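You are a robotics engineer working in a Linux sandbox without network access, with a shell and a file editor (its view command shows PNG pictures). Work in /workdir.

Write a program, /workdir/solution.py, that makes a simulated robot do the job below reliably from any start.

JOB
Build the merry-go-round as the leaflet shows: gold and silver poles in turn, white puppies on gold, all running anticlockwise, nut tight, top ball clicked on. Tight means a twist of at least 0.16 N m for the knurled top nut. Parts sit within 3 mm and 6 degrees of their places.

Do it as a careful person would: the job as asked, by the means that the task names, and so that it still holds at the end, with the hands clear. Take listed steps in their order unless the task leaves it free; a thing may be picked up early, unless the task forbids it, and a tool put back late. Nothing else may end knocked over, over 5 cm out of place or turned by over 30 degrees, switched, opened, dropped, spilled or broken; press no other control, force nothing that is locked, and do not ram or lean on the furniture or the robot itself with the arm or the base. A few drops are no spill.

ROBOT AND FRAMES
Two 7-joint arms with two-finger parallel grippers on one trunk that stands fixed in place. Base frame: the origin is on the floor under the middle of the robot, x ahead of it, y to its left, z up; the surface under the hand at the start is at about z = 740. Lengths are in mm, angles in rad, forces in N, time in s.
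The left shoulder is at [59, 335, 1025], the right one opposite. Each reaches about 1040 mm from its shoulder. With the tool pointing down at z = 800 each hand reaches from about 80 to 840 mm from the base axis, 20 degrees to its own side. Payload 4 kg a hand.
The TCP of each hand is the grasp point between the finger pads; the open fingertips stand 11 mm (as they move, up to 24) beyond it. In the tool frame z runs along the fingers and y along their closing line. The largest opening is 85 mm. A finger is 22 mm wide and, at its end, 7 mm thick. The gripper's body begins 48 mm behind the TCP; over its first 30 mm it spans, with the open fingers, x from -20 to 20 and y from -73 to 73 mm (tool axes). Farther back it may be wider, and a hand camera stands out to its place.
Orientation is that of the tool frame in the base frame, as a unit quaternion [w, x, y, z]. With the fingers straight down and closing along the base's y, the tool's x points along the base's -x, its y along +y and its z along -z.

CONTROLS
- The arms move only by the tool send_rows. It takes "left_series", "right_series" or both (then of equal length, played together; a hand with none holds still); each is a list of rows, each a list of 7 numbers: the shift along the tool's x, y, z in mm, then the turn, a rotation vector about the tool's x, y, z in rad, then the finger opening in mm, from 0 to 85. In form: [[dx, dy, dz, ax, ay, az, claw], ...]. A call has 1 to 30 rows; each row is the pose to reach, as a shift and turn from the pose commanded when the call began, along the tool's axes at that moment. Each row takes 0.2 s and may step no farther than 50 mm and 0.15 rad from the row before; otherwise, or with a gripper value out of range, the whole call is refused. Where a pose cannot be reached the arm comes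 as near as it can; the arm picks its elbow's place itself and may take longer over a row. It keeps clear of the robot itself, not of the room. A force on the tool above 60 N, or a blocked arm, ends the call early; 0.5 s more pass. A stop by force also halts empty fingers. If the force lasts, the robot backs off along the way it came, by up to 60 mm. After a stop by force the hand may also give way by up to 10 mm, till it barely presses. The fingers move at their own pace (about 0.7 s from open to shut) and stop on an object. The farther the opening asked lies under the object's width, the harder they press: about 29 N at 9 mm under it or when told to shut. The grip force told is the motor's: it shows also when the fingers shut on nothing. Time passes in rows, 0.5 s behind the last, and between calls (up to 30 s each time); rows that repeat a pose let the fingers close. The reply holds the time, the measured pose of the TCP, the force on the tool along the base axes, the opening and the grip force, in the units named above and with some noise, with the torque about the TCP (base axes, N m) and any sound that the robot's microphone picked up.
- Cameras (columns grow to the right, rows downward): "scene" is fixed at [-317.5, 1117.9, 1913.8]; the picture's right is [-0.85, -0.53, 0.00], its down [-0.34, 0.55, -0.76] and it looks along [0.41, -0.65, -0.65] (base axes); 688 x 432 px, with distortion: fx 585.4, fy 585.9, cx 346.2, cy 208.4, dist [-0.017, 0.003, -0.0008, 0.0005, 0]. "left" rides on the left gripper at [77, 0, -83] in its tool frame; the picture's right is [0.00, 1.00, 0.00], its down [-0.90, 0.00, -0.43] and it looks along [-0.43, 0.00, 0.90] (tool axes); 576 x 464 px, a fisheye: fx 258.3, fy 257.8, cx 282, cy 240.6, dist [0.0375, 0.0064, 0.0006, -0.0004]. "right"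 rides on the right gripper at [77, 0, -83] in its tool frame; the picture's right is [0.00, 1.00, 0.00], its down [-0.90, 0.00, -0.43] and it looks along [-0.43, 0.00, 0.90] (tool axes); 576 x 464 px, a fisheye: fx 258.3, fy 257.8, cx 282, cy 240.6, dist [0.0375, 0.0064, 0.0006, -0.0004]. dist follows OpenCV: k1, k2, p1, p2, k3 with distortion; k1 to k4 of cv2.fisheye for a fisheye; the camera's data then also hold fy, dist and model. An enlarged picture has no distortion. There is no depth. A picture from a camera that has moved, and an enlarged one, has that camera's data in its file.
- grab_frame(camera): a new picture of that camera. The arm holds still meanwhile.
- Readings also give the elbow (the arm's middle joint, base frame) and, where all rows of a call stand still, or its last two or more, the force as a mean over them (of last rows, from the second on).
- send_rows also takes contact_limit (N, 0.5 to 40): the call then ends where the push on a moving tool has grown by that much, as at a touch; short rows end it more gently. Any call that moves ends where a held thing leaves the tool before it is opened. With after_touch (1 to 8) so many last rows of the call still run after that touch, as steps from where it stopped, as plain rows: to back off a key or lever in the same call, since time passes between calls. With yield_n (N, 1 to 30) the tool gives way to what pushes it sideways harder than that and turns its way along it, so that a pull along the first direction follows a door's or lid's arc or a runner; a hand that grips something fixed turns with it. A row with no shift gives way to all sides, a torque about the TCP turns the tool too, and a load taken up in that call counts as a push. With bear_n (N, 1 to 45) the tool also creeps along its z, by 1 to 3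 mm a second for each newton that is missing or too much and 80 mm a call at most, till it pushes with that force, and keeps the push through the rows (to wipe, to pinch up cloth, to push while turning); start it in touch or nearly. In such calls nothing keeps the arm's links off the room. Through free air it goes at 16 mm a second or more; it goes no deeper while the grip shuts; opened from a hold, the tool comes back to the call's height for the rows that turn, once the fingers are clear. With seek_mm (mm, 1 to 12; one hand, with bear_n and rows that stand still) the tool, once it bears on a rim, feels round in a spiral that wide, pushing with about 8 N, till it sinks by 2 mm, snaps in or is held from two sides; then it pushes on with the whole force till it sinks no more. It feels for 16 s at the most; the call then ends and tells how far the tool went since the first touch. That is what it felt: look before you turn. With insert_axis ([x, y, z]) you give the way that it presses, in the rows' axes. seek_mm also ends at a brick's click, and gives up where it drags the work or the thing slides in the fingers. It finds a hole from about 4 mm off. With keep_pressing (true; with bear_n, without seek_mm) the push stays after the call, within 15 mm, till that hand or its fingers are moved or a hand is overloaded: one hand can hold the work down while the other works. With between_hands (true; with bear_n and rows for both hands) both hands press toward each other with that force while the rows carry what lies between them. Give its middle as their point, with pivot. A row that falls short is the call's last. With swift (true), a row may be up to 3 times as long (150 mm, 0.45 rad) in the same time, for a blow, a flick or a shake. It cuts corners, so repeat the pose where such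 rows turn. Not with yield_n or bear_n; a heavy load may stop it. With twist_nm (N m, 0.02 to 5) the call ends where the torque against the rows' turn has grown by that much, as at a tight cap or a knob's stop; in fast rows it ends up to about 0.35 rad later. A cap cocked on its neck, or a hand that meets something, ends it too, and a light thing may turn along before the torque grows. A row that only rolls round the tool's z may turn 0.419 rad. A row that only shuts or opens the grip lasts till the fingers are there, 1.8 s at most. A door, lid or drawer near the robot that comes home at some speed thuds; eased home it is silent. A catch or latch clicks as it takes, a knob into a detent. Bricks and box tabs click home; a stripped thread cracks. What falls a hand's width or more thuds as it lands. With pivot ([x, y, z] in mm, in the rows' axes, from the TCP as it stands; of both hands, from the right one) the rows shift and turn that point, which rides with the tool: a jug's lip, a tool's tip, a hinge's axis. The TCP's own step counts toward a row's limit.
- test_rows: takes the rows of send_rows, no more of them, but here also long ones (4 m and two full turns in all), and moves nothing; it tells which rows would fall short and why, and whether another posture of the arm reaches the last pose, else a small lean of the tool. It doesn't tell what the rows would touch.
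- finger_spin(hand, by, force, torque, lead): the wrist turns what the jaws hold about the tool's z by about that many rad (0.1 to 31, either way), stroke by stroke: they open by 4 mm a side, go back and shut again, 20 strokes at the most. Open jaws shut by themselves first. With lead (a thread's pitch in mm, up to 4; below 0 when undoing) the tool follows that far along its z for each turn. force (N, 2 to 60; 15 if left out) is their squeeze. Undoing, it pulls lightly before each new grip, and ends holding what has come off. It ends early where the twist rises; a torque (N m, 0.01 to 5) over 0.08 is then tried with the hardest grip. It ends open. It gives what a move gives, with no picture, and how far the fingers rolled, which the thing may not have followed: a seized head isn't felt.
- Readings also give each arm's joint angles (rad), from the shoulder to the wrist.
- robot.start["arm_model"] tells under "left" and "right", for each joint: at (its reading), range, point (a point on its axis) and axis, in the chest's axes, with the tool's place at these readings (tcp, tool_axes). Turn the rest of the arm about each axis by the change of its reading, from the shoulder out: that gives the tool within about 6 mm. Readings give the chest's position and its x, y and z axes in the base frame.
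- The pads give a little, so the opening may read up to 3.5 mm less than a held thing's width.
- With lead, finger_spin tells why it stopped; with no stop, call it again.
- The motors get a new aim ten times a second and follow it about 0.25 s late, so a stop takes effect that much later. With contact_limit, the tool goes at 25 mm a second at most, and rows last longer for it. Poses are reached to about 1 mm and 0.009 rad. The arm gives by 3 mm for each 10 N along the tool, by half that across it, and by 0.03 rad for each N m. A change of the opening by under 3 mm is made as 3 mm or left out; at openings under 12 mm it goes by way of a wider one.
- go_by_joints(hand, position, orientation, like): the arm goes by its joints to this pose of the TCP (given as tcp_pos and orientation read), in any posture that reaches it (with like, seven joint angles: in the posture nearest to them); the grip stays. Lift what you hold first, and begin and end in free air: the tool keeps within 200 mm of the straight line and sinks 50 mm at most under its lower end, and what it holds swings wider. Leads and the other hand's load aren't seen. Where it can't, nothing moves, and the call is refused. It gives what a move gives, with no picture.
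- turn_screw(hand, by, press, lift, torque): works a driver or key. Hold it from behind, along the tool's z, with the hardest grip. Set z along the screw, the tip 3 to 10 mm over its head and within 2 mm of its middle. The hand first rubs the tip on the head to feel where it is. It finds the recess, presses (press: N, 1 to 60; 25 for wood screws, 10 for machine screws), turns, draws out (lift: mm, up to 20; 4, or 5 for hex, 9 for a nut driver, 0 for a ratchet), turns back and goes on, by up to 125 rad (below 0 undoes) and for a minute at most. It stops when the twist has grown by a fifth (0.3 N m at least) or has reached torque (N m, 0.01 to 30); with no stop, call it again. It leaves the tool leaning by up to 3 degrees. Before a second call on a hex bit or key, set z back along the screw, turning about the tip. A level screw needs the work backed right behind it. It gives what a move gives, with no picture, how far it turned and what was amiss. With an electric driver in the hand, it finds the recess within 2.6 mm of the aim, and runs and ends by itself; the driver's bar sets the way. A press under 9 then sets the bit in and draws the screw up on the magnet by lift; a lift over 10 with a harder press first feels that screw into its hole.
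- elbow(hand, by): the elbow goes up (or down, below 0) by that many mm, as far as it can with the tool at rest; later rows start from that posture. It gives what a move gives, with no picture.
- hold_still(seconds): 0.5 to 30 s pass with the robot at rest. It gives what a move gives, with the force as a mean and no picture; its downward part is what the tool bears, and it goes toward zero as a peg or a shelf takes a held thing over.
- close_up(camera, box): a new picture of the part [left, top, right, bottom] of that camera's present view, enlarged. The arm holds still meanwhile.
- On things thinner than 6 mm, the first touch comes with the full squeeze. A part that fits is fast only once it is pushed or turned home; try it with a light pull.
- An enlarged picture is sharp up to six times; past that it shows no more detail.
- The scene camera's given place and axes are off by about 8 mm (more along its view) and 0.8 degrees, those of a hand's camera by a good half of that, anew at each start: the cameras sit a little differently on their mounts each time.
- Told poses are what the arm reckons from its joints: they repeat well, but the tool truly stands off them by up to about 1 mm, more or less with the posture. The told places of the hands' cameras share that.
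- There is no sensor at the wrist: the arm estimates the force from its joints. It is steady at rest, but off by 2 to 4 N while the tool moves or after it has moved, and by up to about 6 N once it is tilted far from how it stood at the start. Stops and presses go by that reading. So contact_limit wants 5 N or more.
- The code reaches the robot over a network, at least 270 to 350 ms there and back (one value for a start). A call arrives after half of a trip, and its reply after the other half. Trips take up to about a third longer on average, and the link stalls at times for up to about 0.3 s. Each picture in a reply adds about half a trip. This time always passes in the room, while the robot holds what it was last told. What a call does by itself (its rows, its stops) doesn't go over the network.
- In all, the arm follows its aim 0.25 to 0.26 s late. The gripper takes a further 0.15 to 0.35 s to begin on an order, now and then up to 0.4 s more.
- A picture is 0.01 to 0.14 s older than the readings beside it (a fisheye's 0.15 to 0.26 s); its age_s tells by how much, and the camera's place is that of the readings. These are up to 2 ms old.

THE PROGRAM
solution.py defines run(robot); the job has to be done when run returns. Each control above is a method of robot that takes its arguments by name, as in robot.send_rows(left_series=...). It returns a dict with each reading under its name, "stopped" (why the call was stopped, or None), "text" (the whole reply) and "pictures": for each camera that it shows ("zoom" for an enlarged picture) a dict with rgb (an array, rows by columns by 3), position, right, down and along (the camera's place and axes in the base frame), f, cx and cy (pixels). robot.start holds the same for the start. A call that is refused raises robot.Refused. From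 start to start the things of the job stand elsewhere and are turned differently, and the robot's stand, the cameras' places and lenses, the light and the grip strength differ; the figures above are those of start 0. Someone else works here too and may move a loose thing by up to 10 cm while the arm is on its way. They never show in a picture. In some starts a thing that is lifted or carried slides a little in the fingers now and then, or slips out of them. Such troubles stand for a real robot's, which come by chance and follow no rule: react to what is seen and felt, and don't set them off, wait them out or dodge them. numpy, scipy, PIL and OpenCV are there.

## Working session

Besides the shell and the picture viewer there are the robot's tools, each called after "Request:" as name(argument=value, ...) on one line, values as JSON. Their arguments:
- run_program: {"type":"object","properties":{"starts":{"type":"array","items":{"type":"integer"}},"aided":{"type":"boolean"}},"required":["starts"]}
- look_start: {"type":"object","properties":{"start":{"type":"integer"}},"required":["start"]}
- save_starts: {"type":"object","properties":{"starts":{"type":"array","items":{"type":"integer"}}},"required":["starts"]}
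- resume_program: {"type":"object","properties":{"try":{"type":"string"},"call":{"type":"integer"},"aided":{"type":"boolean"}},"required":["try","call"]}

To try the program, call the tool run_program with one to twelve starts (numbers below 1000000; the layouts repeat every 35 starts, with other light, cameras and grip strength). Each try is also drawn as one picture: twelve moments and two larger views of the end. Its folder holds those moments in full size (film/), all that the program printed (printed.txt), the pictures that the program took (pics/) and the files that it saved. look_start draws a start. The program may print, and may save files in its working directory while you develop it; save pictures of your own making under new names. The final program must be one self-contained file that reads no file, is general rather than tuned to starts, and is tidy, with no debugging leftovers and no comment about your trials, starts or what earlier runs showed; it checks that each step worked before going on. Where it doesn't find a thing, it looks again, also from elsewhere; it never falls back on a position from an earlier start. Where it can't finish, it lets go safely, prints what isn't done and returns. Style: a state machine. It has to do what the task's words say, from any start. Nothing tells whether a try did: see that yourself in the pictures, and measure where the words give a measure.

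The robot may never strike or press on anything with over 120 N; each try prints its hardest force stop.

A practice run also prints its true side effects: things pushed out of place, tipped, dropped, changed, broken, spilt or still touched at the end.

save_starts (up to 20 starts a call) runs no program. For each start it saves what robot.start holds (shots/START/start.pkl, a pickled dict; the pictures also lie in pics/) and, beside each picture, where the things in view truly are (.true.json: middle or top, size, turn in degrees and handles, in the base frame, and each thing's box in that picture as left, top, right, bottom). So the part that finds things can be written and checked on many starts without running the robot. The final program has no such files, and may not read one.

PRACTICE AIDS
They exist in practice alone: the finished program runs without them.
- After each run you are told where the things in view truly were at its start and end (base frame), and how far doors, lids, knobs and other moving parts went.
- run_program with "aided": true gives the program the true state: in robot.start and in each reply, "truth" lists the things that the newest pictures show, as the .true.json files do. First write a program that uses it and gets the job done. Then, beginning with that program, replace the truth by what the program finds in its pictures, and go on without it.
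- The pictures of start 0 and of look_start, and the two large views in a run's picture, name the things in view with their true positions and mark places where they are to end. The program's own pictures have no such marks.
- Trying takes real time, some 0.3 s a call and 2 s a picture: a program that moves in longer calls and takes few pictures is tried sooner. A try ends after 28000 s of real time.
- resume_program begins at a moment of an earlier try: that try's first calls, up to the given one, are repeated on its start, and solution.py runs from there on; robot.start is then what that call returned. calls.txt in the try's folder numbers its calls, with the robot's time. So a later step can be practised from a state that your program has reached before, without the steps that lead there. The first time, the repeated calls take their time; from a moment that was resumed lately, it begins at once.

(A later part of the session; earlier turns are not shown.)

Request:
run_program(starts=[2,3,4,6,8,9,10,11,12,13,15,16], aided=true)

```text
start 2: the program ran to its end; ended at 2471 s after 1174 calls; force stops 0; side effects: ride ball is still touched; picture: runs/026_start2/film.png
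truly, at the start (base frame, mm): round red base middle [545.0, -34.0, 847.0], turned -79.0 degrees; white bearing ring middle [369.0, -304.0, 762.0], turned -90.0 degrees; teal turntable middle [543.0, 210.0, 772.0], turned -90.0 degrees; gold pole middle [423.0, -195.0, 806.0], turned -90.0 degrees; white wooden puppy middle [417.0, 287.0, 777.0], turned -90.0 degrees; silver pole middle [423.0, -233.0, 806.0], turned -90.0 degrees; brown wooden puppy middle [417.0, 209.0, 777.0], turned -90.0 degrees; gold pole middle [423.0, -309.0, 806.0], turned -90.0 degrees; white wooden puppy middle [417.0, 131.0, 777.0], turned -90.0 degrees; silver pole middle [423.0, -271.0, 806.0], turned -90.0 degrees; brown wooden puppy middle [365.0, 287.0, 777.0], turned -90.0 degrees; gold pole middle [423.0, -347.0, 806.0], turned -90.0 degrees; white wooden puppy middle [365.0, 209.0, 777.0], turned -90.0 degrees; silver pole middle [423.0, -385.0, 806.0], turned -90.0 degrees; brown wooden puppy middle [365.0, 131.0, 777.0], turned -90.0 degrees; striped drum middle [336.0, -118.0, 763.0], turned -175.0 degrees
truly, at the end (base frame, mm): round red base middle [545.0, -34.0, 847.0], turned -79.0 degrees; teal turntable middle [545.0, -34.0, 786.0], turned -107.0 degrees; gold pole middle [526.0, -95.0, 827.0], turned -17.0 degrees; white wooden puppy middle [525.0, -94.0, 836.0], turned 163.0 degrees; silver pole middle [483.0, -48.0, 827.0], turned -167.0 degrees; brown wooden puppy middle [484.0, -48.0, 817.0], turned 13.0 degrees; silver pole middle [589.0, -81.0, 827.0], turned -137.0 degrees; brown wooden puppy middle [589.0, -80.0, 817.0], turned 43.0 degrees; brown wooden puppy middle [565.0, 30.0, 817.0], turned 73.0 degrees; striped drum middle [545.0, -34.0, 822.0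], turned 160.0 degrees; striped canopy middle [545.0, -34.0, 892.0], turned -92.0 degrees; teal bead middle [545.0, -34.0, 924.0], turned -59.0 degrees; knurled top nut middle [545.0, -34.0, 939.0], turned -158.0 degrees; red top ball middle [297.0, -458.0, 1064.0], turned 92.0 degrees; canopy holder middle [485.0, -290.0, 760.0], turned -90.0 degrees
inspect: the white puppy is not where it was
aim: the silver pole does not stand in its socket
aim: the silver pole does not stand in its socket
aim: the silver pole does not stand in its socket
aim: the silver pole does not stand in its socket
review: a gold pole is not seen in its place
grasp: the fingers closed to 32.0 mm on the top ball
grasp: the fingers closed to 32.3 mm on the top ball
grasp: the fingers closed to 32.6 mm on the top ball
grasp: the fingers closed to 32.3 mm on the top ball
grasp: the fingers closed to 32.0 mm on the top ball
grasp: the fingers closed to 33.3 mm on the top ball
grasp: the fingers closed to 33.3 mm on the top ball
grasp: the fingers closed to 33.3 mm on the top ball
grasp: the fingers closed to 33.3 mm on the top ball
Not done: top ball (choose), top ball (click)
left 2 t 2470.9 real 3041

start 3: the program ran to its end; ended at 955 s after 517 calls; force stops 0; side effects: none; picture: runs/026_start3/film.png
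truly, at the start (base frame, mm): round red base middle [485.0, -76.0, 847.0], turned -92.0 degrees; white bearing ring middle [319.0, -354.0, 762.0], turned -90.0 degrees; teal turntable middle [493.0, 160.0, 772.0], turned -90.0 degrees; gold pole middle [373.0, -245.0, 806.0], turned -90.0 degrees; white wooden puppy middle [367.0, 237.0, 777.0], turned -90.0 degrees; silver pole middle [373.0, -283.0, 806.0], turned -90.0 degrees; brown wooden puppy middle [367.0, 159.0, 777.0], turned -90.0 degrees; gold pole middle [373.0, -359.0, 806.0], turned -90.0 degrees; white wooden puppy middle [367.0, 81.0, 777.0], turned -90.0 degrees; silver pole middle [373.0, -321.0, 806.0], turned -90.0 degrees; brown wooden puppy middle [315.0, 237.0, 777.0], turned -90.0 degrees; gold pole middle [373.0, -397.0, 806.0], turned -90.0 degrees; white wooden puppy middle [315.0, 159.0, 777.0], turned -90.0 degrees; silver pole middle [373.0, -435.0, 806.0], turned -90.0 degrees; brown wooden puppy middle [315.0, 81.0, 777.0], turned -90.0 degrees; striped drum middle [322.0, -169.0, 763.0], turned 0.0 degrees
truly, at the end (base frame, mm): round red base middle [485.0, -76.0, 847.0], turned -92.0 degrees; teal turntable middle [486.0, -76.0, 786.0], turned -101.0 degrees; gold pole middle [546.0, -55.0, 827.0], turned -71.0 degrees; white wooden puppy middle [367.0, 237.0, 777.0], turned -90.0 degrees; silver pole middle [373.0, -283.0, 806.0], turned -90.0 degrees; brown wooden puppy middle [367.0, 159.0, 777.0], turned -90.0 degrees; gold pole middle [373.0, -359.0, 806.0], turned -90.0 degrees; white wooden puppy middle [367.0, 81.0, 777.0], turned -90.0 degrees; silver pole middle [435.0, -92.0, 815.0], turned -72.0 degrees; brown wooden puppy middle [315.0, 237.0, 777.0],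 turned -90.0 degrees; gold pole middle [436.0, -32.0, 827.0], turned 49.0 degrees; white wooden puppy middle [315.0, 159.0, 777.0], turned -90.0 degrees; silver pole middle [498.0, -12.0, 827.0], turned -10.0 degrees; brown wooden puppy middle [315.0, 81.0, 777.0], turned -90.0 degrees; striped drum middle [485.0, -75.0, 822.0], turned -61.0 degrees; yellow column middle [485.0, -75.0, 860.0], turned -72.0 degrees
check: the silver pole is not in its place
inspect: the silver pole is not where it was
Not done: silver pole (choose), gold pole (choose), silver pole (choose), white puppy (choose), white puppy (choose), white puppy (choose), brown puppy (choose), brown puppy (choose), brown puppy (choose), turntable (review), canopy (choose), bead (choose), nut (choose), nut (screw), top ball (choose), top ball (click)
left 16 t 954.9 real 1161

start 4: the program ran to its end; ended at 2213 s after 1060 calls; force stops 0; side effects: ride ball on the floor; picture: runs/026_start4/film.png
truly, at the start (base frame, mm): round red base middle [562.0, 10.0, 847.0], turned -91.0 degrees; white bearing ring middle [419.0, -254.0, 762.0], turned -90.0 degrees; teal turntable middle [593.0, 260.0, 772.0], turned -90.0 degrees; gold pole middle [473.0, -145.0, 806.0], turned -90.0 degrees; white wooden puppy middle [467.0, 337.0, 777.0], turned -90.0 degrees; silver pole middle [473.0, -183.0, 806.0], turned -90.0 degrees; brown wooden puppy middle [467.0, 259.0, 777.0], turned -90.0 degrees; gold pole middle [473.0, -259.0, 806.0], turned -90.0 degrees; white wooden puppy middle [467.0, 181.0, 777.0], turned -90.0 degrees; silver pole middle [473.0, -221.0, 806.0], turned -90.0 degrees; brown wooden puppy middle [415.0, 337.0, 777.0], turned -90.0 degrees; gold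 pole middle [473.0, -297.0, 806.0], turned -90.0 degrees; white wooden puppy middle [415.0, 259.0, 777.0], turned -90.0 degrees; silver pole middle [473.0, -335.0, 806.0], turned -90.0 degrees; brown wooden puppy middle [415.0, 181.0, 777.0], turned -90.0 degrees; striped drum middle [422.0, -65.0, 763.0], turned -2.0 degrees
truly, at the end (base frame, mm): round red base middle [562.0, 10.0, 847.0], turned -91.0 degrees; teal turntable middle [562.0, 11.0, 786.0], turned -100.0 degrees; gold pole middle [622.0, 33.0, 827.0], turned -70.0 degrees; white wooden puppy middle [622.0, 34.0, 836.0], turned 110.0 degrees; brown wooden puppy middle [501.0, -12.0, 817.0], turned -160.0 degrees; gold pole middle [551.0, -52.0, 827.0], turned -9.0 degrees; white wooden puppy middle [512.0, 52.0, 836.0], turned 140.0 degrees; silver pole middle [502.0, -12.0, 827.0], turned 20.0 degrees; brown wooden puppy middle [573.0, 75.0, 817.0], turned 80.0 degrees; gold pole middle [513.0, 52.0, 827.0], turned -39.0 degrees; white wooden puppy middle [550.0, -52.0, 836.0], turned 170.0 degrees; silver pole middle [573.0, 74.0, 827.0], turned -100.0 degrees; brown wooden puppy middle [610.0, -31.0, 817.0], turned -129.0 degrees; striped drum middle [562.0, 11.0, 822.0], turned -126.0 degrees; striped canopy middle [562.0, 11.0, 892.0], turned -24.0 degrees; teal bead middle [563.0, 11.0, 924.0], turned -152.0 degrees
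aim: the gold pole does not stand in its socket
aim: the silver pole does not stand in its socket
aim: the silver pole does not stand in its socket
aim: the silver pole does not stand in its socket
aim: the silver pole does not stand in its socket
inspect: the top ball is not where it was
grasp: the top ball does not lie as it was measured
grasp: the top ball does not lie as it was measured
check: the top ball is not in its place
aim: there is no clear view
aim: there is no clear view
aim: there is no clear view
aim: there is no clear view
aim: there is no clear view
Not done: top ball (choose), top ball (click)
left 2 t 2213.0 real 2906

start 6: the program ran to its end; ended at 2356 s after 1099 calls; force stops 0; side effects: none; picture: runs/026_start6/film.png
truly, at the start (base frame, mm): round red base middle [454.0, 72.0, 847.0], turned -11.0 degrees; white bearing ring middle [319.0, -204.0, 762.0], turned -90.0 degrees; teal turntable middle [493.0, 310.0, 772.0], turned -90.0 degrees; gold pole middle [373.0, -95.0, 806.0], turned -90.0 degrees; white wooden puppy middle [367.0, 387.0, 777.0], turned -90.0 degrees; silver pole middle [373.0, -133.0, 806.0], turned -90.0 degrees; brown wooden puppy middle [367.0, 309.0, 777.0], turned -90.0 degrees; gold pole middle [373.0, -209.0, 806.0], turned -90.0 degrees; white wooden puppy middle [367.0, 231.0, 777.0], turned -90.0 degrees; silver pole middle [373.0, -171.0, 806.0], turned -90.0 degrees; brown wooden puppy middle [315.0, 387.0, 777.0], turned -90.0 degrees; gold pole middle [373.0, -247.0, 806.0], turned -90.0 degrees; white wooden puppy middle [315.0, 309.0, 777.0], turned -90.0 degrees; silver pole middle [373.0, -285.0, 806.0], turned -90.0 degrees; brown wooden puppy middle [315.0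, 231.0, 777.0], turned -90.0 degrees; striped drum middle [319.0, -102.0, 780.0], turned -90.0 degrees
truly, at the end (base frame, mm): round red base middle [454.0, 72.0, 847.0], turned -11.0 degrees; teal turntable middle [454.0, 72.0, 786.0], turned -105.0 degrees; gold pole middle [438.0, 10.0, 827.0], turned 165.0 degrees; white wooden puppy middle [410.0, 116.0, 836.0], turned -55.0 degrees; silver pole middle [500.0, 26.0, 827.0], turned -45.0 degrees; brown wooden puppy middle [471.0, 133.0, 817.0], turned -106.0 degrees; gold pole middle [516.0, 88.0, 827.0], turned -165.0 degrees; white wooden puppy middle [517.0, 89.0, 836.0], turned 16.0 degrees; silver pole middle [393.0, 55.0, 827.0], turned -75.0 degrees; brown wooden puppy middle [392.0, 56.0, 817.0], turned 106.0 degrees; gold pole middle [409.0, 117.0, 827.0], turned 133.0 degrees; white wooden puppy middle [439.0, 10.0, 836.0], turned -15.0 degrees; silver pole middle [471.0, 134.0, 827.0], turned 75.0 degrees; brown wooden puppy middle [500.0, 26.0, 817.0], turned -45.0 degrees; striped drum middle [454.0, 72.0, 822.0], turned 88.0 degrees; yellow column middle [454.0, 72.0, 860.0], turned 86.0 degrees
grasp: the left arm has no free way
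grasp: the left arm has no free way
aim: the base is not where it was
grasp: the gold pole slipped out of the fingers
aim: the silver pole does not stand in its socket
aim: the silver pole does not stand in its socket
review: a brown puppy is not seen in its place
review: a brown puppy is not seen in its place
review: a white puppy is not seen in its place
review: a white puppy is not seen in its place
review: a white puppy is not seen in its place
left 0 t 2356.3 real 3144

start 8: the program ran to its end; ended at 1855 s after 893 calls; force stops 0; side effects: none; picture: runs/026_start8/film.png
truly, at the start (base frame, mm): round red base middle [481.0, 25.0, 847.0], turned -92.0 degrees; white bearing ring middle [369.0, -254.0, 762.0], turned -90.0 degrees; teal turntable middle [543.0, 260.0, 772.0], turned -90.0 degrees; gold pole middle [423.0, -145.0, 806.0], turned -90.0 degrees; white wooden puppy middle [417.0, 337.0, 777.0], turned -90.0 degrees; silver pole middle [423.0, -183.0, 806.0], turned -90.0 degrees; brown wooden puppy middle [417.0, 259.0, 777.0], turned -90.0 degrees; gold pole middle [423.0, -259.0, 806.0], turned -90.0 degrees; white wooden puppy middle [417.0, 181.0, 777.0], turned -90.0 degrees; silver pole middle [423.0, -221.0, 806.0], turned -90.0 degrees; brown wooden puppy middle [365.0, 337.0, 777.0], turned -90.0 degrees; gold pole middle [423.0, -297.0, 806.0], turned -90.0 degrees; white wooden puppy middle [365.0, 259.0, 777.0], turned -90.0 degrees; silver pole middle [423.0, -335.0, 806.0], turned -90.0 degrees; brown wooden puppy middle [365.0, 181.0, 777.0], turned -90.0 degrees; striped drum middle [408.0, -71.0, 763.0], turned -10.0 degrees
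truly, at the end (base frame, mm): round red base middle [548.0, 108.0, 847.0], turned -100.0 degrees; teal turntable middle [548.0, 108.0, 786.0], turned -113.0 degrees; gold pole middle [573.0, 167.0, 827.0], turned -23.0 degrees; white wooden puppy middle [419.0, 382.0, 777.0], turned -85.0 degrees; silver pole middle [611.0, 119.0, 827.0], turned -83.0 degrees; brown wooden puppy middle [426.0, 305.0, 777.0], turned -85.0 degrees; gold pole middle [484.0, 101.0, 827.0], turned 7.0 degrees; white wooden puppy middle [433.0, 228.0, 777.0], turned -85.0 degrees; silver pole middle [505.0, 192.0, 757.0], turned -86.0 degrees; brown wooden puppy middle [367.0, 378.0, 777.0], turned -85.0 degrees; gold pole middle [585.0, 60.0, 827.0], turned -53.0 degrees; white wooden puppy middle [375.0, 300.0, 777.0], turned -84.0 degrees; silver pole middle [522.0, 49.0, 827.0], turned -113.0 degrees; brown wooden puppy middle [382.0, 223.0, 777.0], turned -85.0 degrees; striped drum middle [548.0, 108.0, 822.0], turned 97.0 degrees; yellow column middle [548.0, 108.0, 860.0], turned 69.0 degrees
grasp: the left arm has no free way
insert: the left arm has no free way
insert: the drum sticks
insert: the drum sticks
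insert: the drum sticks
insert: the drum sticks
aim: the right arm has no free way
aim: the right arm has no free way
insert: the drum sticks
insert: the drum sticks
grasp: the silver pole slipped out of the fingers
insert: the right arm did not arrive: None
aim: the turntable is not where it was
check: the silver pole is not in its place
inspect: there is no clear view
inspect: there is no clear view
inspect: there is no clear view
inspect: there is no clear view
inspect: there is no clear view
Not done: silver pole (choose), white puppy (choose), white puppy (choose), white puppy (choose), brown puppy (choose), brown puppy (choose), brown puppy (choose), turntable (review), canopy (choose), bead (choose), nut (choose), nut (screw), top ball (choose), top ball (click)
left 14 t 1854.7 real 2684

start 9: the program ran to its end; ended at 2440 s after 1145 calls; force stops 0; side effects: none; picture: runs/026_start9/film.png
truly, at the start (base frame, mm): round red base middle [426.0, -62.0, 847.0], turned -89.0 degrees; white bearing ring middle [269.0, -304.0, 762.0], turned -90.0 degrees; teal turntable middle [455.0, 225.0, 772.0], turned -82.0 degrees; gold pole middle [323.0, -195.0, 806.0], turned -90.0 degrees; white wooden puppy middle [320.0, 285.0, 777.0], turned -82.0 degrees; silver pole middle [323.0, -233.0, 806.0], turned -90.0 degrees; brown wooden puppy middle [330.0, 208.0, 777.0], turned -82.0 degrees; gold pole middle [323.0, -309.0, 806.0], turned -90.0 degrees; white wooden puppy middle [341.0, 130.0, 777.0], turned -82.0 degrees; silver pole middle [323.0, -271.0, 806.0], turned -90.0 degrees; brown wooden puppy middle [268.0, 278.0, 777.0], turned -82.0 degrees; gold pole middle [323.0, -347.0, 806.0], turned -90.0 degrees; white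 wooden puppy middle [279.0, 201.0, 777.0], turned -82.0 degrees; silver pole middle [323.0, -385.0, 806.0], turned -90.0 degrees; brown wooden puppy middle [289.0, 123.0, 777.0], turned -82.0 degrees; striped drum middle [263.0, -122.0, 763.0], turned -176.0 degrees
truly, at the end (base frame, mm): round red base middle [426.0, -62.0, 847.0], turned -89.0 degrees; teal turntable middle [427.0, -61.0, 786.0], turned -80.0 degrees; white wooden puppy middle [439.0, -124.0, 836.0], turned 10.0 degrees; silver pole middle [378.0, -103.0, 827.0], turned -141.0 degrees; brown wooden puppy middle [415.0, 1.0, 817.0], turned -170.0 degrees; gold pole middle [367.0, -40.0, 827.0], turned 70.0 degrees; white wooden puppy middle [366.0, -41.0, 836.0], turned -111.0 degrees; brown wooden puppy middle [378.0, -102.0, 817.0], turned 40.0 degrees; striped drum middle [426.0, -62.0, 822.0], turned -108.0 degrees; striped canopy middle [427.0, -62.0, 892.0], turned -71.0 degrees; teal bead middle [426.0, -62.0, 924.0], turned -131.0 degrees; knurled top nut middle [426.0, -62.0, 939.0], turned 141.0 degrees; red top ball middle [536.0, 83.0, 753.0], turned 167.0 degrees; canopy holder middle [385.0, -290.0, 760.0], turned -90.0 degrees; puppy holder middle [397.0, 217.0, 755.0], turned -82.0 degrees
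grasp: the drum slipped out of the fingers
aim: the silver pole does not stand in its socket
aim: the silver pole does not stand in its socket
search: the left arm did not arrive: None
aim: the silver pole does not stand in its socket
aim: the silver pole does not stand in its socket
click: the fingers missed the ball
click: the base is not where it was
click: the base is not where it was
click: the base is not where it was
click: the base is not where it was
click: the base is not where it was
click: the base is not where it was
click: the base is not where it was
click: the base is not where it was
Not done: top ball (click)
left 1 t 2439.7 real 3124

start 10: the program ran to its end; ended at 2391 s after 1127 calls; force stops 0; side effects: none; picture: runs/026_start10/film.png
truly, at the start (base frame, mm): round red base middle [581.0, -23.0, 847.0], turned -92.0 degrees; white bearing ring middle [419.0, -304.0, 762.0], turned -90.0 degrees; teal turntable middle [593.0, 210.0, 772.0], turned -90.0 degrees; gold pole middle [473.0, -195.0, 806.0], turned -90.0 degrees; white wooden puppy middle [467.0, 287.0, 777.0], turned -90.0 degrees; silver pole middle [473.0, -233.0, 806.0], turned -90.0 degrees; brown wooden puppy middle [467.0, 209.0, 777.0], turned -90.0 degrees; gold pole middle [473.0, -309.0, 806.0], turned -90.0 degrees; white wooden puppy middle [467.0, 131.0, 777.0], turned -90.0 degrees; silver pole middle [473.0, -271.0, 806.0], turned -90.0 degrees; brown wooden puppy middle [415.0, 287.0, 777.0], turned -90.0 degrees; gold pole middle [473.0, -347.0, 806.0], turned -90.0 degrees; white wooden puppy middle [415.0, 209.0, 777.0], turned -90.0 degrees; silver pole middle [473.0, -385.0, 806.0], turned -90.0 degrees; brown wooden puppy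 middle [415.0, 131.0, 777.0], turned -90.0 degrees; striped drum middle [384.0, -118.0, 763.0], turned 6.0 degrees
truly, at the end (base frame, mm): round red base middle [581.0, -23.0, 847.0], turned -92.0 degrees; teal turntable middle [581.0, -23.0, 786.0], turned -79.0 degrees; gold pole middle [642.0, -44.0, 827.0], turned -19.0 degrees; white wooden puppy middle [568.0, 39.0, 836.0], turned -158.0 degrees; brown wooden puppy middle [520.0, -1.0, 817.0], turned 161.0 degrees; gold pole middle [533.0, -65.0, 827.0], turned 41.0 degrees; white wooden puppy middle [532.0, -65.0, 836.0], turned -139.0 degrees; silver pole middle [520.0, -2.0, 827.0], turned -19.0 degrees; gold pole middle [569.0, 40.0, 827.0], turned 15.0 degrees; white wooden puppy middle [641.0, -44.0, 836.0], turned 161.0 degrees; silver pole middle [593.0, -86.0, 827.0], turned -169.0 degrees; brown wooden puppy middle [594.0, -86.0, 817.0], turned 10.0 degrees; striped drum middle [581.0, -23.0, 822.0], turned 91.0 degrees; striped canopy middle [581.0, -23.0, 892.0], turned -92.0 degrees; teal bead middle [581.0, -23.0, 924.0], turned 127.0 degrees; knurled top nut middle [581.0, -23.0, 939.0], turned 87.0 degrees
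aim: the silver pole does not stand in its socket
aim: the silver pole does not stand in its socket
review: a brown puppy is not seen in its place
review: a white puppy is not seen in its place
review: a brown puppy is not seen in its place
grasp: the nut slipped out of the fingers
grasp: the top ball does not lie as it was measured
check: the top ball is not in its place
insert: the top ball does not go on
left 0 t 2391.2 real 3224

start 11: the program ran to its end; ended at 1952 s after 901 calls; force stops 0; side effects: none; picture: runs/026_start11/film.png
truly, at the start (base frame, mm): round red base middle [496.0, -43.0, 847.0], turned -92.0 degrees; white bearing ring middle [319.0, -304.0, 762.0], turned -90.0 degrees; teal turntable middle [493.0, 210.0, 772.0], turned -90.0 degrees; gold pole middle [373.0, -195.0, 806.0], turned -90.0 degrees; white wooden puppy middle [367.0, 287.0, 777.0], turned -90.0 degrees; silver pole middle [373.0, -233.0, 806.0], turned -90.0 degrees; brown wooden puppy middle [367.0, 209.0, 777.0], turned -90.0 degrees; gold pole middle [373.0, -309.0, 806.0], turned -90.0 degrees; white wooden puppy middle [367.0, 131.0, 777.0], turned -90.0 degrees; silver pole middle [373.0, -271.0, 806.0], turned -90.0 degrees; brown wooden puppy middle [315.0, 287.0, 777.0], turned -90.0 degrees; gold pole middle [373.0, -347.0, 806.0], turned -90.0 degrees; white wooden puppy middle [315.0, 209.0, 777.0], turned -90.0 degrees; silver pole middle [373.0, -385.0, 806.0], turned -90.0 degrees; brown wooden puppy middle [315.0, 131.0, 777.0], turned -90.0 degrees; striped drum middle [316.0, -122.0, 763.0], turned 3.0 degrees
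truly, at the end (base frame, mm): round red base middle [496.0, -43.0, 847.0], turned -92.0 degrees; teal turntable middle [496.0, -42.0, 786.0], turned -101.0 degrees; gold pole middle [556.0, -21.0, 827.0], turned -159.0 degrees; white wooden puppy middle [447.0, -1.0, 836.0], turned -121.0 degrees; silver pole middle [436.0, -64.0, 827.0], turned 109.0 degrees; brown wooden puppy middle [436.0, -65.0, 817.0], turned -71.0 degrees; gold pole middle [484.0, -105.0, 827.0], turned 169.0 degrees; white wooden puppy middle [557.0, -20.0, 836.0], turned 20.0 degrees; silver pole middle [544.0, -84.0, 827.0], turned -41.0 degrees; brown wooden puppy middle [544.0, -83.0, 817.0], turned 139.0 degrees; gold pole middle [447.0, -1.0, 827.0], turned 53.0 degrees; white wooden puppy middle [485.0, -105.0, 836.0], turned -11.0 degrees; silver pole middle [508.0, 20.0, 827.0], turned 79.0 degrees; brown wooden puppy middle [508.0, 21.0, 817.0], turned 79.0 degrees; striped drum middle [496.0, -42.0, 822.0], turned -13.0 degrees; striped canopy middle [496.0, -42.0, 892.0], turned -100.0 degrees
aim: the silver pole does not stand in its socket
aim: the silver pole does not stand in its socket
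aim: the silver pole does not stand in its socket
review: a brown puppy is not seen in its place
aim: the base is not where it was
left 0 t 1951.6 real 2634

start 12: the program ran to its end; ended at 2076 s after 973 calls; force stops 0; side effects: none; picture: runs/026_start12/film.png
truly, at the start (base frame, mm): round red base middle [458.0, 55.0, 847.0], turned -17.0 degrees; white bearing ring middle [269.0, -204.0, 762.0], turned -90.0 degrees; teal turntable middle [456.0, 316.0, 772.0], turned -86.0 degrees; gold pole middle [323.0, -95.0, 806.0], turned -90.0 degrees; white wooden puppy middle [325.0, 385.0, 777.0], turned -86.0 degrees; silver pole middle [323.0, -133.0, 806.0], turned -90.0 degrees; brown wooden puppy middle [330.0, 307.0, 777.0], turned -86.0 degrees; gold pole middle [323.0, -209.0, 806.0], turned -90.0 degrees; white wooden puppy middle [335.0, 230.0, 777.0], turned -86.0 degrees; silver pole middle [323.0, -171.0, 806.0], turned -90.0 degrees; brown wooden puppy middle [274.0, 382.0, 777.0], turned -86.0 degrees; gold pole middle [323.0, -247.0, 806.0], turned -90.0 degrees; white wooden puppy middle [278.0, 304.0, 777.0], turned -86.0 degrees; silver pole middle [323.0, -285.0, 806.0], turned -90.0 degrees; brown wooden puppy middle [283.0, 226.0, 777.0], turned -86.0 degrees; striped drum middle [269.0, -102.0, 780.0], turned -90.0 degrees
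truly, at the end (base frame, mm): round red base middle [458.0, 55.0, 847.0], turned -17.0 degrees; teal turntable middle [458.0, 55.0, 786.0], turned -90.0 degrees; gold pole middle [403.0, 87.0, 827.0], turned -30.0 degrees; white wooden puppy middle [515.0, 87.0, 836.0], turned 30.0 degrees; silver pole middle [459.0, 119.0, 827.0], turned 0.0 degrees; brown wooden puppy middle [404.0, 23.0, 817.0], turned 29.0 degrees; gold pole middle [458.0, -10.0, 827.0], turned 180.0 degrees; white wooden puppy middle [459.0, -9.0, 836.0], turned 0.0 degrees; silver pole middle [514.0, 23.0, 827.0], turned -120.0 degrees; brown wooden puppy middle [457.0, 119.0, 817.0], turned 180.0 degrees; gold pole middle [514.0, 87.0, 827.0], turned -150.0 degrees; white wooden puppy middle [403.0, 87.0, 836.0], turned 150.0 degrees; silver pole middle [403.0, 23.0, 827.0], turned -150.0 degrees; brown wooden puppy middle [514.0, 24.0, 817.0], turned 60.0 degrees; striped drum middle [458.0, 55.0, 822.0], turned 89.0 degrees; yellow column middle [458.0, 55.0, 860.0], turned 89.0 degrees
grasp: the silver pole does not lie as it was measured
aim: the silver pole does not stand in its socket
aim: the silver pole does not stand in its socket
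aim: the silver pole does not stand in its socket
aim: the silver pole does not stand in its socket
aim: the silver pole does not stand in its socket
aim: the silver pole does not stand in its socket
aim: the silver pole does not stand in its socket
aim: the silver pole does not stand in its socket
grasp: the top ball does not lie as it was measured
left 0 t 2075.8 real 2840

start 13: the program ran to its end; ended at 1915 s after 914 calls; force stops 0; side effects: none; picture: runs/026_start13/film.png
truly, at the start (base frame, mm): round red base middle [335.0, 65.0, 847.0], turned -177.0 degrees; white bearing ring middle [267.0, -204.0, 762.0], turned -89.0 degrees; teal turntable middle [443.0, 310.0, 772.0], turned -90.0 degrees; gold pole middle [319.0, -93.0, 806.0], turned -89.0 degrees; white wooden puppy middle [317.0, 387.0, 777.0], turned -90.0 degrees; silver pole middle [320.0, -131.0, 806.0], turned -89.0 degrees; brown wooden puppy middle [317.0, 309.0, 777.0], turned -90.0 degrees; gold pole middle [321.0, -207.0, 806.0], turned -89.0 degrees; white wooden puppy middle [317.0, 231.0, 777.0], turned -90.0 degrees; silver pole middle [320.0, -169.0, 806.0], turned -89.0 degrees; brown wooden puppy middle [265.0, 387.0, 777.0], turned -90.0 degrees; gold pole middle [322.0, -245.0, 806.0], turned -89.0 degrees; white wooden puppy middle [265.0, 309.0, 777.0], turned -90.0 degrees; silver pole middle [323.0, -283.0, 806.0], turned -89.0 degrees; brown wooden puppy middle [265.0, 231.0, 777.0], turned -90.0 degrees; striped drum middle [265.0, -102.0, 780.0], turned -89.0 degrees
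truly, at the end (base frame, mm): round red base middle [335.0, 65.0, 847.0], turned -177.0 degrees; teal turntable middle [334.0, 65.0, 786.0], turned -106.0 degrees; gold pole middle [379.0, 19.0, 827.0], turned -136.0 degrees; white wooden puppy middle [272.0, 48.0, 836.0], turned -76.0 degrees; gold pole middle [352.0, 127.0, 827.0], turned -106.0 degrees; white wooden puppy middle [379.0, 19.0, 836.0], turned 44.0 degrees; silver pole middle [397.0, 81.0, 827.0], turned -166.0 degrees; brown wooden puppy middle [318.0, 4.0, 817.0], turned 74.0 degrees; gold pole middle [273.0, 49.0, 827.0], turned 104.0 degrees; white wooden puppy middle [352.0, 127.0, 836.0], turned 74.0 degrees; silver pole middle [317.0, 4.0, 827.0], turned -106.0 degrees; brown wooden puppy middle [398.0, 81.0, 817.0], turned 14.0 degrees; striped drum middle [334.0, 65.0, 822.0], turned 104.0 degrees; striped canopy middle [335.0, 65.0, 892.0], turned -59.0 degrees; teal bead middle [335.0, 65.0, 924.0], turned -105.0 degrees; knurled top nut middle [335.0, 65.0, 939.0], turned 84.0 degrees
aim: the silver pole does not stand in its socket
aim: the silver pole does not stand in its socket
aim: the silver pole does not stand in its socket
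grasp: the nut does not lie as it was measured
inspect: the nut is not where it was
left 0 t 1914.8 real 2704

start 15: the program ran to its end; ended at 1098 s after 537 calls; force stops 0; side effects: ride column on the floor; picture: runs/026_start15/film.png
truly, at the start (base frame, mm): round red base middle [577.0, 25.0, 847.0], turned -88.0 degrees; white bearing ring middle [419.0, -254.0, 762.0], turned -90.0 degrees; teal turntable middle [593.0, 260.0, 772.0], turned -90.0 degrees; gold pole middle [473.0, -145.0, 806.0], turned -90.0 degrees; white wooden puppy middle [467.0, 337.0, 777.0], turned -90.0 degrees; silver pole middle [473.0, -183.0, 806.0], turned -90.0 degrees; brown wooden puppy middle [467.0, 259.0, 777.0], turned -90.0 degrees; gold pole middle [473.0, -259.0, 806.0], turned -90.0 degrees; white wooden puppy middle [467.0, 181.0, 777.0], turned -90.0 degrees; silver pole middle [473.0, -221.0, 806.0], turned -90.0 degrees; brown wooden puppy middle [415.0, 337.0, 777.0], turned -90.0 degrees; gold pole middle [473.0, -297.0, 806.0], turned -90.0 degrees; white wooden puppy middle [415.0, 259.0, 777.0], turned -90.0 degrees; silver pole middle [473.0, -335.0, 806.0], turned -90.0 degrees; brown wooden puppy middle [415.0, 181.0, 777.0], turned -90.0 degrees; striped drum middle [419.0, -152.0, 780.0], turned -90.0 degrees
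truly, at the end (base frame, mm): round red base middle [577.0, 25.0, 847.0], turned -88.0 degrees; teal turntable middle [577.0, 25.0, 786.0], turned -99.0 degrees; gold pole middle [473.0, -145.0, 806.0], turned -90.0 degrees; white wooden puppy middle [467.0, 337.0, 777.0], turned -90.0 degrees; silver pole middle [473.0, -183.0, 806.0], turned -90.0 degrees; brown wooden puppy middle [467.0, 259.0, 777.0], turned -90.0 degrees; gold pole middle [473.0, -259.0, 806.0], turned -90.0 degrees; white wooden puppy middle [467.0, 181.0, 777.0], turned -90.0 degrees; silver pole middle [473.0, -221.0, 806.0], turned -90.0 degrees; brown wooden puppy middle [415.0, 337.0, 777.0], turned -90.0 degrees; gold pole middle [473.0, -297.0, 806.0], turned -90.0 degrees; white wooden puppy middle [415.0, 259.0, 777.0], turned -90.0 degrees; silver pole middle [473.0, -335.0, 806.0], turned -90.0 degrees; brown wooden puppy middle [415.0, 181.0, 777.0], turned -90.0 degrees; striped drum middle [577.0, 25.0, 822.0], turned 64.0 degrees; striped canopy middle [591.0, -222.0, 782.0], turned -90.0 degrees
insert: the spacer slipped out of the fingers
inspect: the spacer is not where it was
inspect: the spacer is not where it was
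inspect: the spacer is not where it was
inspect: the spacer is not where it was
inspect: the spacer is not where it was
inspect: the spacer is not where it was
inspect: the spacer is not where it was
inspect: the spacer is not where it was
Not done: spacer (choose), gold pole (choose), silver pole (choose), gold pole (choose), silver pole (choose), gold pole (choose), silver pole (choose), white puppy (choose), white puppy (choose), white puppy (choose), brown puppy (choose), brown puppy (choose), brown puppy (choose), turntable (review), canopy (choose), bead (choose), nut (choose), nut (screw), top ball (choose), top ball (click)
left 20 t 1098.1 real 1236

start 16: the program ran to its end; ended at 2251 s after 1041 calls; force stops 0; side effects: none; picture: runs/026_start16/film.png
truly, at the start (base frame, mm): round red base middle [396.0, 9.0, 847.0], turned 177.0 degrees; white bearing ring middle [269.0, -254.0, 762.0], turned -90.0 degrees; teal turntable middle [446.0, 241.0, 772.0], turned -90.0 degrees; gold pole middle [323.0, -145.0, 806.0], turned -90.0 degrees; white wooden puppy middle [320.0, 320.0, 777.0], turned -90.0 degrees; silver pole middle [323.0, -183.0, 806.0], turned -90.0 degrees; brown wooden puppy middle [320.0, 242.0, 777.0], turned -90.0 degrees; gold pole middle [323.0, -259.0, 806.0], turned -90.0 degrees; white wooden puppy middle [319.0, 164.0, 777.0], turned -90.0 degrees; silver pole middle [323.0, -221.0, 806.0], turned -90.0 degrees; brown wooden puppy middle [268.0, 320.0, 777.0], turned -90.0 degrees; gold pole middle [323.0, -297.0, 806.0], turned -90.0 degrees; white wooden puppy middle [268.0, 242.0, 777.0], turned -90.0 degrees; silver pole middle [323.0, -335.0, 806.0], turned -90.0 degrees; brown wooden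 puppy middle [267.0, 164.0, 777.0], turned -90.0 degrees; striped drum middle [216.0, -106.0, 770.0], turned -157.0 degrees
truly, at the end (base frame, mm): round red base middle [396.0, 9.0, 847.0], turned 177.0 degrees; teal turntable middle [396.0, 9.0, 786.0], turned -94.0 degrees; brown wooden puppy middle [338.0, -19.0, 817.0], turned -154.0 degrees; silver pole middle [339.0, -19.0, 827.0], turned -154.0 degrees; brown wooden puppy middle [450.0, -26.0, 817.0], turned 56.0 degrees; gold pole middle [392.0, -55.0, 827.0], turned -95.0 degrees; white wooden puppy middle [392.0, -54.0, 836.0], turned 86.0 degrees; striped drum middle [396.0, 9.0, 822.0], turned 172.0 degrees; striped canopy middle [395.0, 9.0, 892.0], turned -22.0 degrees; teal bead middle [395.0, 9.0, 924.0], turned 119.0 degrees; knurled top nut middle [396.0, 9.0, 939.0], turned -66.0 degrees; red top ball middle [396.0, 9.0, 961.0], turned -35.0 degrees; puppy holder middle [388.0, 242.0, 755.0], turned -91.0 degrees; canopy holder middle [385.0, -240.0, 760.0], turned -90.0 degrees
inspect: the bearing ring is not where it was
aim: the silver pole does not stand in its socket
aim: the silver pole does not stand in its socket
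aim: the silver pole does not stand in its socket
aim: the base is not where it was
grasp: the fingers closed to 33.2 mm on the top ball
grasp: the top ball does not lie as it was measured
left 0 t 2250.8 real 2970
```

```bash
cd /workdir; python3 dev/sl.py runs/026_start3 runs/026_start15 | cut -c1-700 | tail -50
```

```text
    [('leaflet', [811, 19, 874]), ('pole tray', [534, -240, 759]), ('puppy tray', [535, 261, 759]), ('base', [578, 26, 850]), ('turntable', [585, 256, 772]), ('canopy', [591, -221, 782]), ('bearing ring', [418, -254, 762]), ('drum', [419, -152, 780]), ('spacer', [418, -208, 774]), ('top ball', [556, -417, 752]), ('nut', [419, -337, 764]), ('bead', [461, -378, 748])]
   
[74 143s] bearing ring: l1:.82/2.0 m2:.90 (R t39 y69) f3:.86 h4:.89 f5:.77 l6:.97
[108 237s] turntable: l7:.82/1.7 m8:.87/9.7 (L t40 y-90) f9:.76 h10:.78/1.3 f11:.00 l12:.95
[143 312s] drum: l13:.80/2.4 m14:.89 (R t38 y-58) f15:.97 h16:.93 f17:1 l18:.97/1.4
[178 388s] spacer: l19:.82 m20:.96 (R t42 y-61) f21:.94 {199 LOST z988.8}
    !! insert: the spacer slipped out of the fingers
    <recover@199> {200 None {'heard': 'thud, thud, thud'}  right: F=[-0.7, 0.4, 0.6] w=14.0 p=[389.3, -181.4, 989.2] z989.2} <search@201>
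    moved: []
   
[232 485s] spacer: l22:.90 m23:.00/1.5
    !! inspect: the spacer is not where it was
    <recover@244> <search@244>
    moved: []
   
[276 560s] spacer: l24:.85 m25:.00/2.3
    !! inspect: the spacer is not where it was
    <recover@288> <search@288>
    moved: []
   
[310 632s] spacer: l26:.79/1.2 m27:.00/3.2
    !! inspect: the spacer is not where it was
    <recover@322> <search@322>
    moved: []
   
[353 714s] spacer: l28:.80/1.4 m29:.00/2.1
    !! inspect: the spacer is not where it was
    <recover@368> <search@368>
    moved: []
   
[400 811s] spacer: l30:.82/0.9 m31:.00/2.3
    !! inspect: the spacer is not where it was
    <recover@413> <search@413>
    moved: []
   
[436 887s] spacer: l32:.80/1.8 m33:.00/2.3
    !! inspect: the spacer is not where it was
    <recover@448> <search@448>
    moved: []
   
[479 972s] spacer: l34:.88 m35:.00/2.8
    !! inspect: the spacer is not where it was
    <recover@491> <search@491>
    moved: []
   
[523 1059s] spacer: l36:.87/1.5 m37:.00/5.3
    !! inspect: the spacer is not where it was
    <give_up@535>
    !! Not done: spacer (choose), gold pole (choose), silver pole (choose), gold pole (choose), silver pole (choose), gold pole (choose), silver pole (choose), white puppy (choose), white puppy (choose), white puppy (choose), brown puppy (choose), brown puppy (choose), brown puppy (choose), turntable (review), canopy (choose), bead (choose), nut (choose), nut (screw), top ball (choose), top ball (click)
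   
```

```bash
cd /workdir; python3 dev/sl.py runs/026_start8 | cut -c1-900 | tail -70
```

```text
    <recover@437> <search@438>
    moved: []
    l37:.85 h38:.90/7.6 f39:.00 l40:.97/2.4
[482 1031s] spacer: l41:.77/1.8 m42:1/1.8 (R t36 y-62) f43:.99 REF h44:.95/0.9 f45:.89 l46:1/2.4
[514 1102s] gold pole: l47:.89/1.4 m48:.90/2.3 (R t0 y90) f49:.90 h50:.96 f51:.95 l52:1/0.9
[547 1161s] silver pole:
    truth leans [('g', -169, 0)] table -109.0 0
    l53:.95/1.0 m54:.93/2.0 (R t15 y90) f55:.94 h56:.99 f57:.87 l58:.90/2.0
[579 1219s] gold pole:
    truth leans [('g', -166, 4), ('s', -108, 0)] table -109.0 0
    l59:.81 m60:.94/1.9 (R t15 y90) f61:.92 h62:.98 f63:.90 l64:.95
[612 1275s] silver pole:
    truth leans [('g', -166, 4), ('g', -49, 0), ('s', -108, 0)] table -109.0 0
    l65:.90 m66:.93/2.2 (R t0 y180) f67:.96 h68:.97 f69:.91 l70:.98
[644 1328s] gold pole:
    truth leans [('s', 12, 0), ('g', -166, 4), ('g', -48, 0), ('s', -108, 0)] table -109.0 0
    l71:.90/0.9 m72:.88/2.2 (R t0 y-177) f73:.94 h74:.94 f75:.95 l76:1
[676 1387s] silver pole:
    truth leans [('g', 71, 0), ('s', 12, 0), ('g', -166, 4), ('g', -48, 0), ('s', -108, 0)] table -109.0 0
    l77:.87 m78:.87/1.9 (R t0 y-180) f79:.94 {696 LOST z897.6}
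    !! grasp: the silver pole slipped out of the fingers
    <recover@696>
[698 1430s] silver pole:
    truth leans [('g', 71, 0), ('s', 12, 0), ('g', -166, 4), ('g', -48, 0), ('s', -108, 0)] table -109.0 0
    l80:.87 m81:.83/1.0 (R t1 y168) f82:.82
    travel stuck the right arm did not arrive: None stuck_721.pkl
   
    !! insert: the right arm did not arrive: None
    <recover@721> <search@721> {725 None {'heard': 'thud'}  right: F=[-0.4, 1.6, 0.5] w=5.9 p=[449.7, -459.1, 880.1] z880.1}
    moved: [('pole tray', [487, -237, 759], [493, 336, 759], 0), ('base', [481, 26, 848], [481, 25, 848], 0), ('turntable', [481, 25, 786], [481, 25, 786], 0), ('canopy', [543, -220, 782], [437, -488, 764], 0), ('bearing ring', [481, 26, 767], [481, 25, 767], 0), ('drum', [481, 26, 820], [481, 25, 820], 0), ('spacer', [481, 26, 859], [481, 25, 859], 0), ('top ball', [512, -384, 752], [373, -536, 752], 77), ('bead', [370,
    l83:.19/2.9
    !! aim: the turntable is not where it was
    <recover@749> <search@749>
    moved: [('base', [481, 25, 848], [547, 107, 848], 0), ('turntable', [481, 25, 786], [547, 107, 786], 0), ('bearing ring', [481, 25, 767], [547, 107, 767], 0), ('drum', [481, 25, 820], [547, 107, 820], 0), ('spacer', [481, 25, 859], [547, 107, 859], 0), ('nut', [416, -377, 746], [450, -406, 746], 0), ('gold pole', [418, 12, 826], [484, 99, 826], 0), ('silver pole', [460, -36, 826], [522, 48, 826], 0), ('gold pole', [5
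    l84:.93/2.4 h85:.47/1.0 f86:.81 l87:.46/3.3 l88:.35
    !! check: the silver pole is not in its place
    <recover@794> <search@794>
    moved: [('top ball', [373, -536, 752], [513, -423, 752], 77), ('silver pole', [510, 160, 827], [420, 358, 763], 92), ('white puppy', [358, -502, 746], [418, 383, 778], 0), ('brown puppy', [556, -414, 760], [426, 306, 778], 0)]
   
[826 1701s] silver pole:
    truth leans [('g', 67, 0), ('s', 10, 4), ('g', -174, 0), ('g', -52, 4), ('s', -114, 0)] table -113.0 0
   
    !! inspect: there is no clear view
    <recover@826>
[826 1701s] silver pole:
    truth leans [('g', 67, 0), ('s', 10, 4), ('g', -174, 0), ('g', -52, 4), ('s', -114, 0)] table -113.0 0
   
    !! inspect: there is no clear view
    <recover@826> <search@826>
    moved: []
   
[846 1767s] silver pole:
    truth leans [('g', 67, 0), ('s', 10, 4), ('g', -174, 0), ('g', -52, 4), ('s', -114, 0)] table -113.0 0
   
    !! inspect: there is no clear view
    <recover@848>
[848 1781s] silver pole:
    truth leans [('g', 67, 0), ('s', 10, 4), ('g', -174, 0), ('g', -52, 4), ('s', -114, 0)] table -113.0 0
   
    !! inspect: there is no clear view
    <recover@848> <search@848>
    moved: []
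   
[877 1841s] silver pole:
    truth leans [('g', 67, 0), ('s', 10, 4), ('g', -174, 0), ('g', -52, 4), ('s', -114, 0)] table -113.0 0
   
    !! inspect: there is no clear view
    <give_up@879>
    !! Not done: silver pole (choose), white puppy (choose), white puppy (choose), white puppy (choose), brown puppy (choose), brown puppy (choose), brown puppy (choose), turntable (review), canopy (choose), bead (choose), nut (choose), nut (screw), top ball (choose), top ball (click)
   
```

```bash
cd /workdir; python3 dev/sl.py runs/026_start8 | cut -c1-600 | head -48; sed -n '/^\[698/,/^\[749/p' runs/026_start8/log.txt | cut -c1-1500; sed -n 715,727p runs/026_start8/calls.txt | cut -c1-260
```

```text
===== runs/026_start8

[0 0s] bearing ring:
    calibrate 8 q 0.85 [480.6  26.5 740. ] [-2.14  0.07 -4.35] [-0.1  -0.3   0.54]
   
    calibrate 8 q 0.85 [480.4  25.6 740. ] [2.04 0.44 8.02] [-0.14  0.    0.25]
   
    [('leaflet', [739, -21, 874]), ('pole tray', [487, -237, 759]), ('puppy tray', [485, 262, 760]), ('base', [481, 27, 850]), ('turntable', [544, 262, 772]), ('canopy', [543, -220, 782]), ('bearing ring', [370, -252, 762]), ('drum', [409, -69, 764]), ('spacer', [370, -206, 774]), ('top ball', [512, -384, 752]), ('nut', [416, -377, 746]), ('bead', [370, -295, 766])]
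   
[74 161s] bearing ring: m1:.96/1.9 (L t20 y45)
    travel stuck the left arm has no free way stuck_80.pkl
   
    !! grasp: the left arm has no free way
    <recover@80>
[80 194s] bearing ring: m2:.95 (L t20 y44) f3:.86
    travel stuck the left arm has no free way stuck_93.pkl
   
    !! insert: the left arm has no free way
    <recover@93> <search@94>
    moved: [('bearing ring', None, [415, -370, 745], 0)]
    h4:.82
[128 300s] bearing ring: l5:.98/1.6 m6:.96 (L t39 y150) f7:.92 REF REF h8:.86 f9:.95 l10:.99
[163 385s] turntable: l11:.90/0.9 m12:.83/1.9 (L t40 y-90) f13:.86 h14:.86 f15:.00 l16:.96
[194 442s] drum: l17:.88/1.7 m18:.97/1.1 (R t18 y80) f19:.88 REF h20:.99 f21:.00 {225 touch z953.9} {226 touch z953.8}
    !! insert: the drum sticks
    <recover@226> l22:.88 h23:.99 f24:.00 {242 touch z953.9} {243 touch z953.9}
    !! insert: the drum sticks
    <recover@243> <search@244>
    moved: [('drum', None, [493, -574, 763], 90)]
    REF REF REF REF l25:.75 h26:.99 f27:.00 {292 touch z954.0} {293 touch z954.0}
    !! insert: the drum sticks
    <recover@293> REF REF REF l28:.68 REF REF REF h29:1 f30:.00 {317 touch z953.6} {318 touch z953.6}
    !! insert: the drum sticks
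    <recover@318> <search@319>
    moved: []
   
    travel stuck the right arm has no free way stuck_339.pkl
   
    !! aim: the right arm has no free way
    <recover@339>
    travel stuck the right arm has no free way stuck_341.pkl
   
    !! aim: the right arm has no free way
    <recover@341> <search@341>
    moved: [('drum', [493, -574, 763], [408, -614, 763], 90)]
    l31:.83 h32:.77/2.9 f33:.00 {374 touch z979.5} {375 touch z979.4} {378 touch z979.5} {379 touch z979.7} {382 touch z979.4} {383 touch z979.4} {386 touch z979.4} {387 touch z979.4} {390 touch z979.5} {391 touch z979.4} {394 touch z979.6} {395 touch z979.5} {398 touch z979.5} {399 touch z979.7} {402 touch z979.6} {403 touch z979.6} {406 touch z979.6} {407 touch z979.6} {410 touch z979.3} {411 touch z979.2} {414 touch z979.4} {415 touch z979.4} {419 touch z955.2} {420 touch z955.2}
    !! insert: the drum sticks
    <recover@420> l34:.90 h35:.97/3.7 f36:.00 {436 touch z960.4} {437 touch z960.4}
[698 t=1430 real=1826] next_step silver pole
   truth leans [('g', 71, 0), ('s', 12, 0), ('g', -166, 4), ('g', -48, 0), ('s', -108, 0)] table -109.0 0
[698 t=1430 real=1826] choose silver pole
[698 t=1430 real=1826] aim silver pole
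   loc#80 q=0.87 at [480.9  25.5 785.8] d=[-0.3 -0.5  0. ] rot=[-0.1 -0.  -0.1] lean=0.1 true-[-0.9 -0.5  0.2]
[704 t=1442 real=1840] inspect silver pole
   meas#81 q=0.83 at [ 423.7 -221.2  806.3] d=[-0.2 -0.9  0.3] rot=[   0.4    0.9 -101.7] lean=0.6 true-[-0.7 -0.  -0.3]
[711 t=1459 real=1860] grasp silver pole
   pick right tilt 1 yaw 168 open 20 cost 0.94
   fit#82 q=0.82 at [ 423.8 -220.5  806.4] d=[0.1 0.7 0. ] rot=[-0.  0.  0.] lean=0.6 true-[-0.8 -0.8 -0.4]
[718 t=1477 real=1874] insert silver pole
   travel stuck the right arm did not arrive: None stuck_721.pkl
  !! insert: the right arm did not arrive: None
[721 t=1486 real=1914] recover silver pole
[721 t=1486 real=1914] search silver pole
   call 725 send_rows stopped=None {'heard': 'thud'}  right: F=[-0.4, 1.6, 0.5] w=5.9 p=[449.7, -459.1, 880.1]
    moved: [('pole tray', [487, -237, 759], [493, 336, 759], 0), ('base', [481, 26, 848], [481, 25, 848], 0), ('turntable', [481, 25, 786], [481, 25, 786], 0), ('canopy', [543, -220, 782], [437, -488, 764], 0), ('bearing ring', [481, 26, 767], [481, 25, 767], 0), ('drum', [481, 26, 820], [481, 25, 820], 0), ('spacer', [481, 26, 859], [481, 25, 859], 0), ('top ball', [512, -384, 752], [373, -536, 752], 77), ('bead', [370, -295, 766], [595, 169, 766], 0), ('gold pole', [418, 13, 826], [418, 12, 826], 0), ('silver pole', [460, -35, 826], [460, -36, 826], 0), ('gold pole', [523, -23, 826], [523, -23, 826], 0), ('silver pole', [544, 38, 826], [544, 37, 826], 0), ('gold pole', [501, 86, 826], [501, 85, 826], 0), ('silver pole', None, [440, 254, 763], 92), ('white puppy', [365, 260, 778], [376, 304, 778], 0), ('brown puppy', [365, 182, 778], [367, 379, 778], 0), ('white puppy', [417, 338, 778], [434, 228, 778], 0), ('brown puppy', [365, 338, 778], [381, 222, 778], 0), ('white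 puppy', [417, 182, 778], [358, -502, 746], 90), ('brown puppy', [417, 260, 778], [556, -414, 760], 0)]
[740 t=1519 real=2255] aim silver pole
   loc#83 q=0.19 at [483.2  26.6 786. ] d=[2.3 1.8 0.2] rot=[0.  0.  8.8] lean=0.0 true-[64.8 81.4  0. ]
  !! aim: the turntable is not where it was
[749 t=1566 real=2299] recover silver pole
715 1470.9 s send_rows
716 1472.6 s send_rows
717 1474.5 s send_rows
718 1476.6 s send_rows
719 1478.4 s send_rows
720 1483.5 s go_by_joints
721 1485.5 s send_rows
722 1487.5 s send_rows
723 1488.7 s send_rows
724 1492.2 s go_by_joints
725 1494.7 s send_rows
726 1500.6 s go_by_joints
727 1502.0 s send_rows
```

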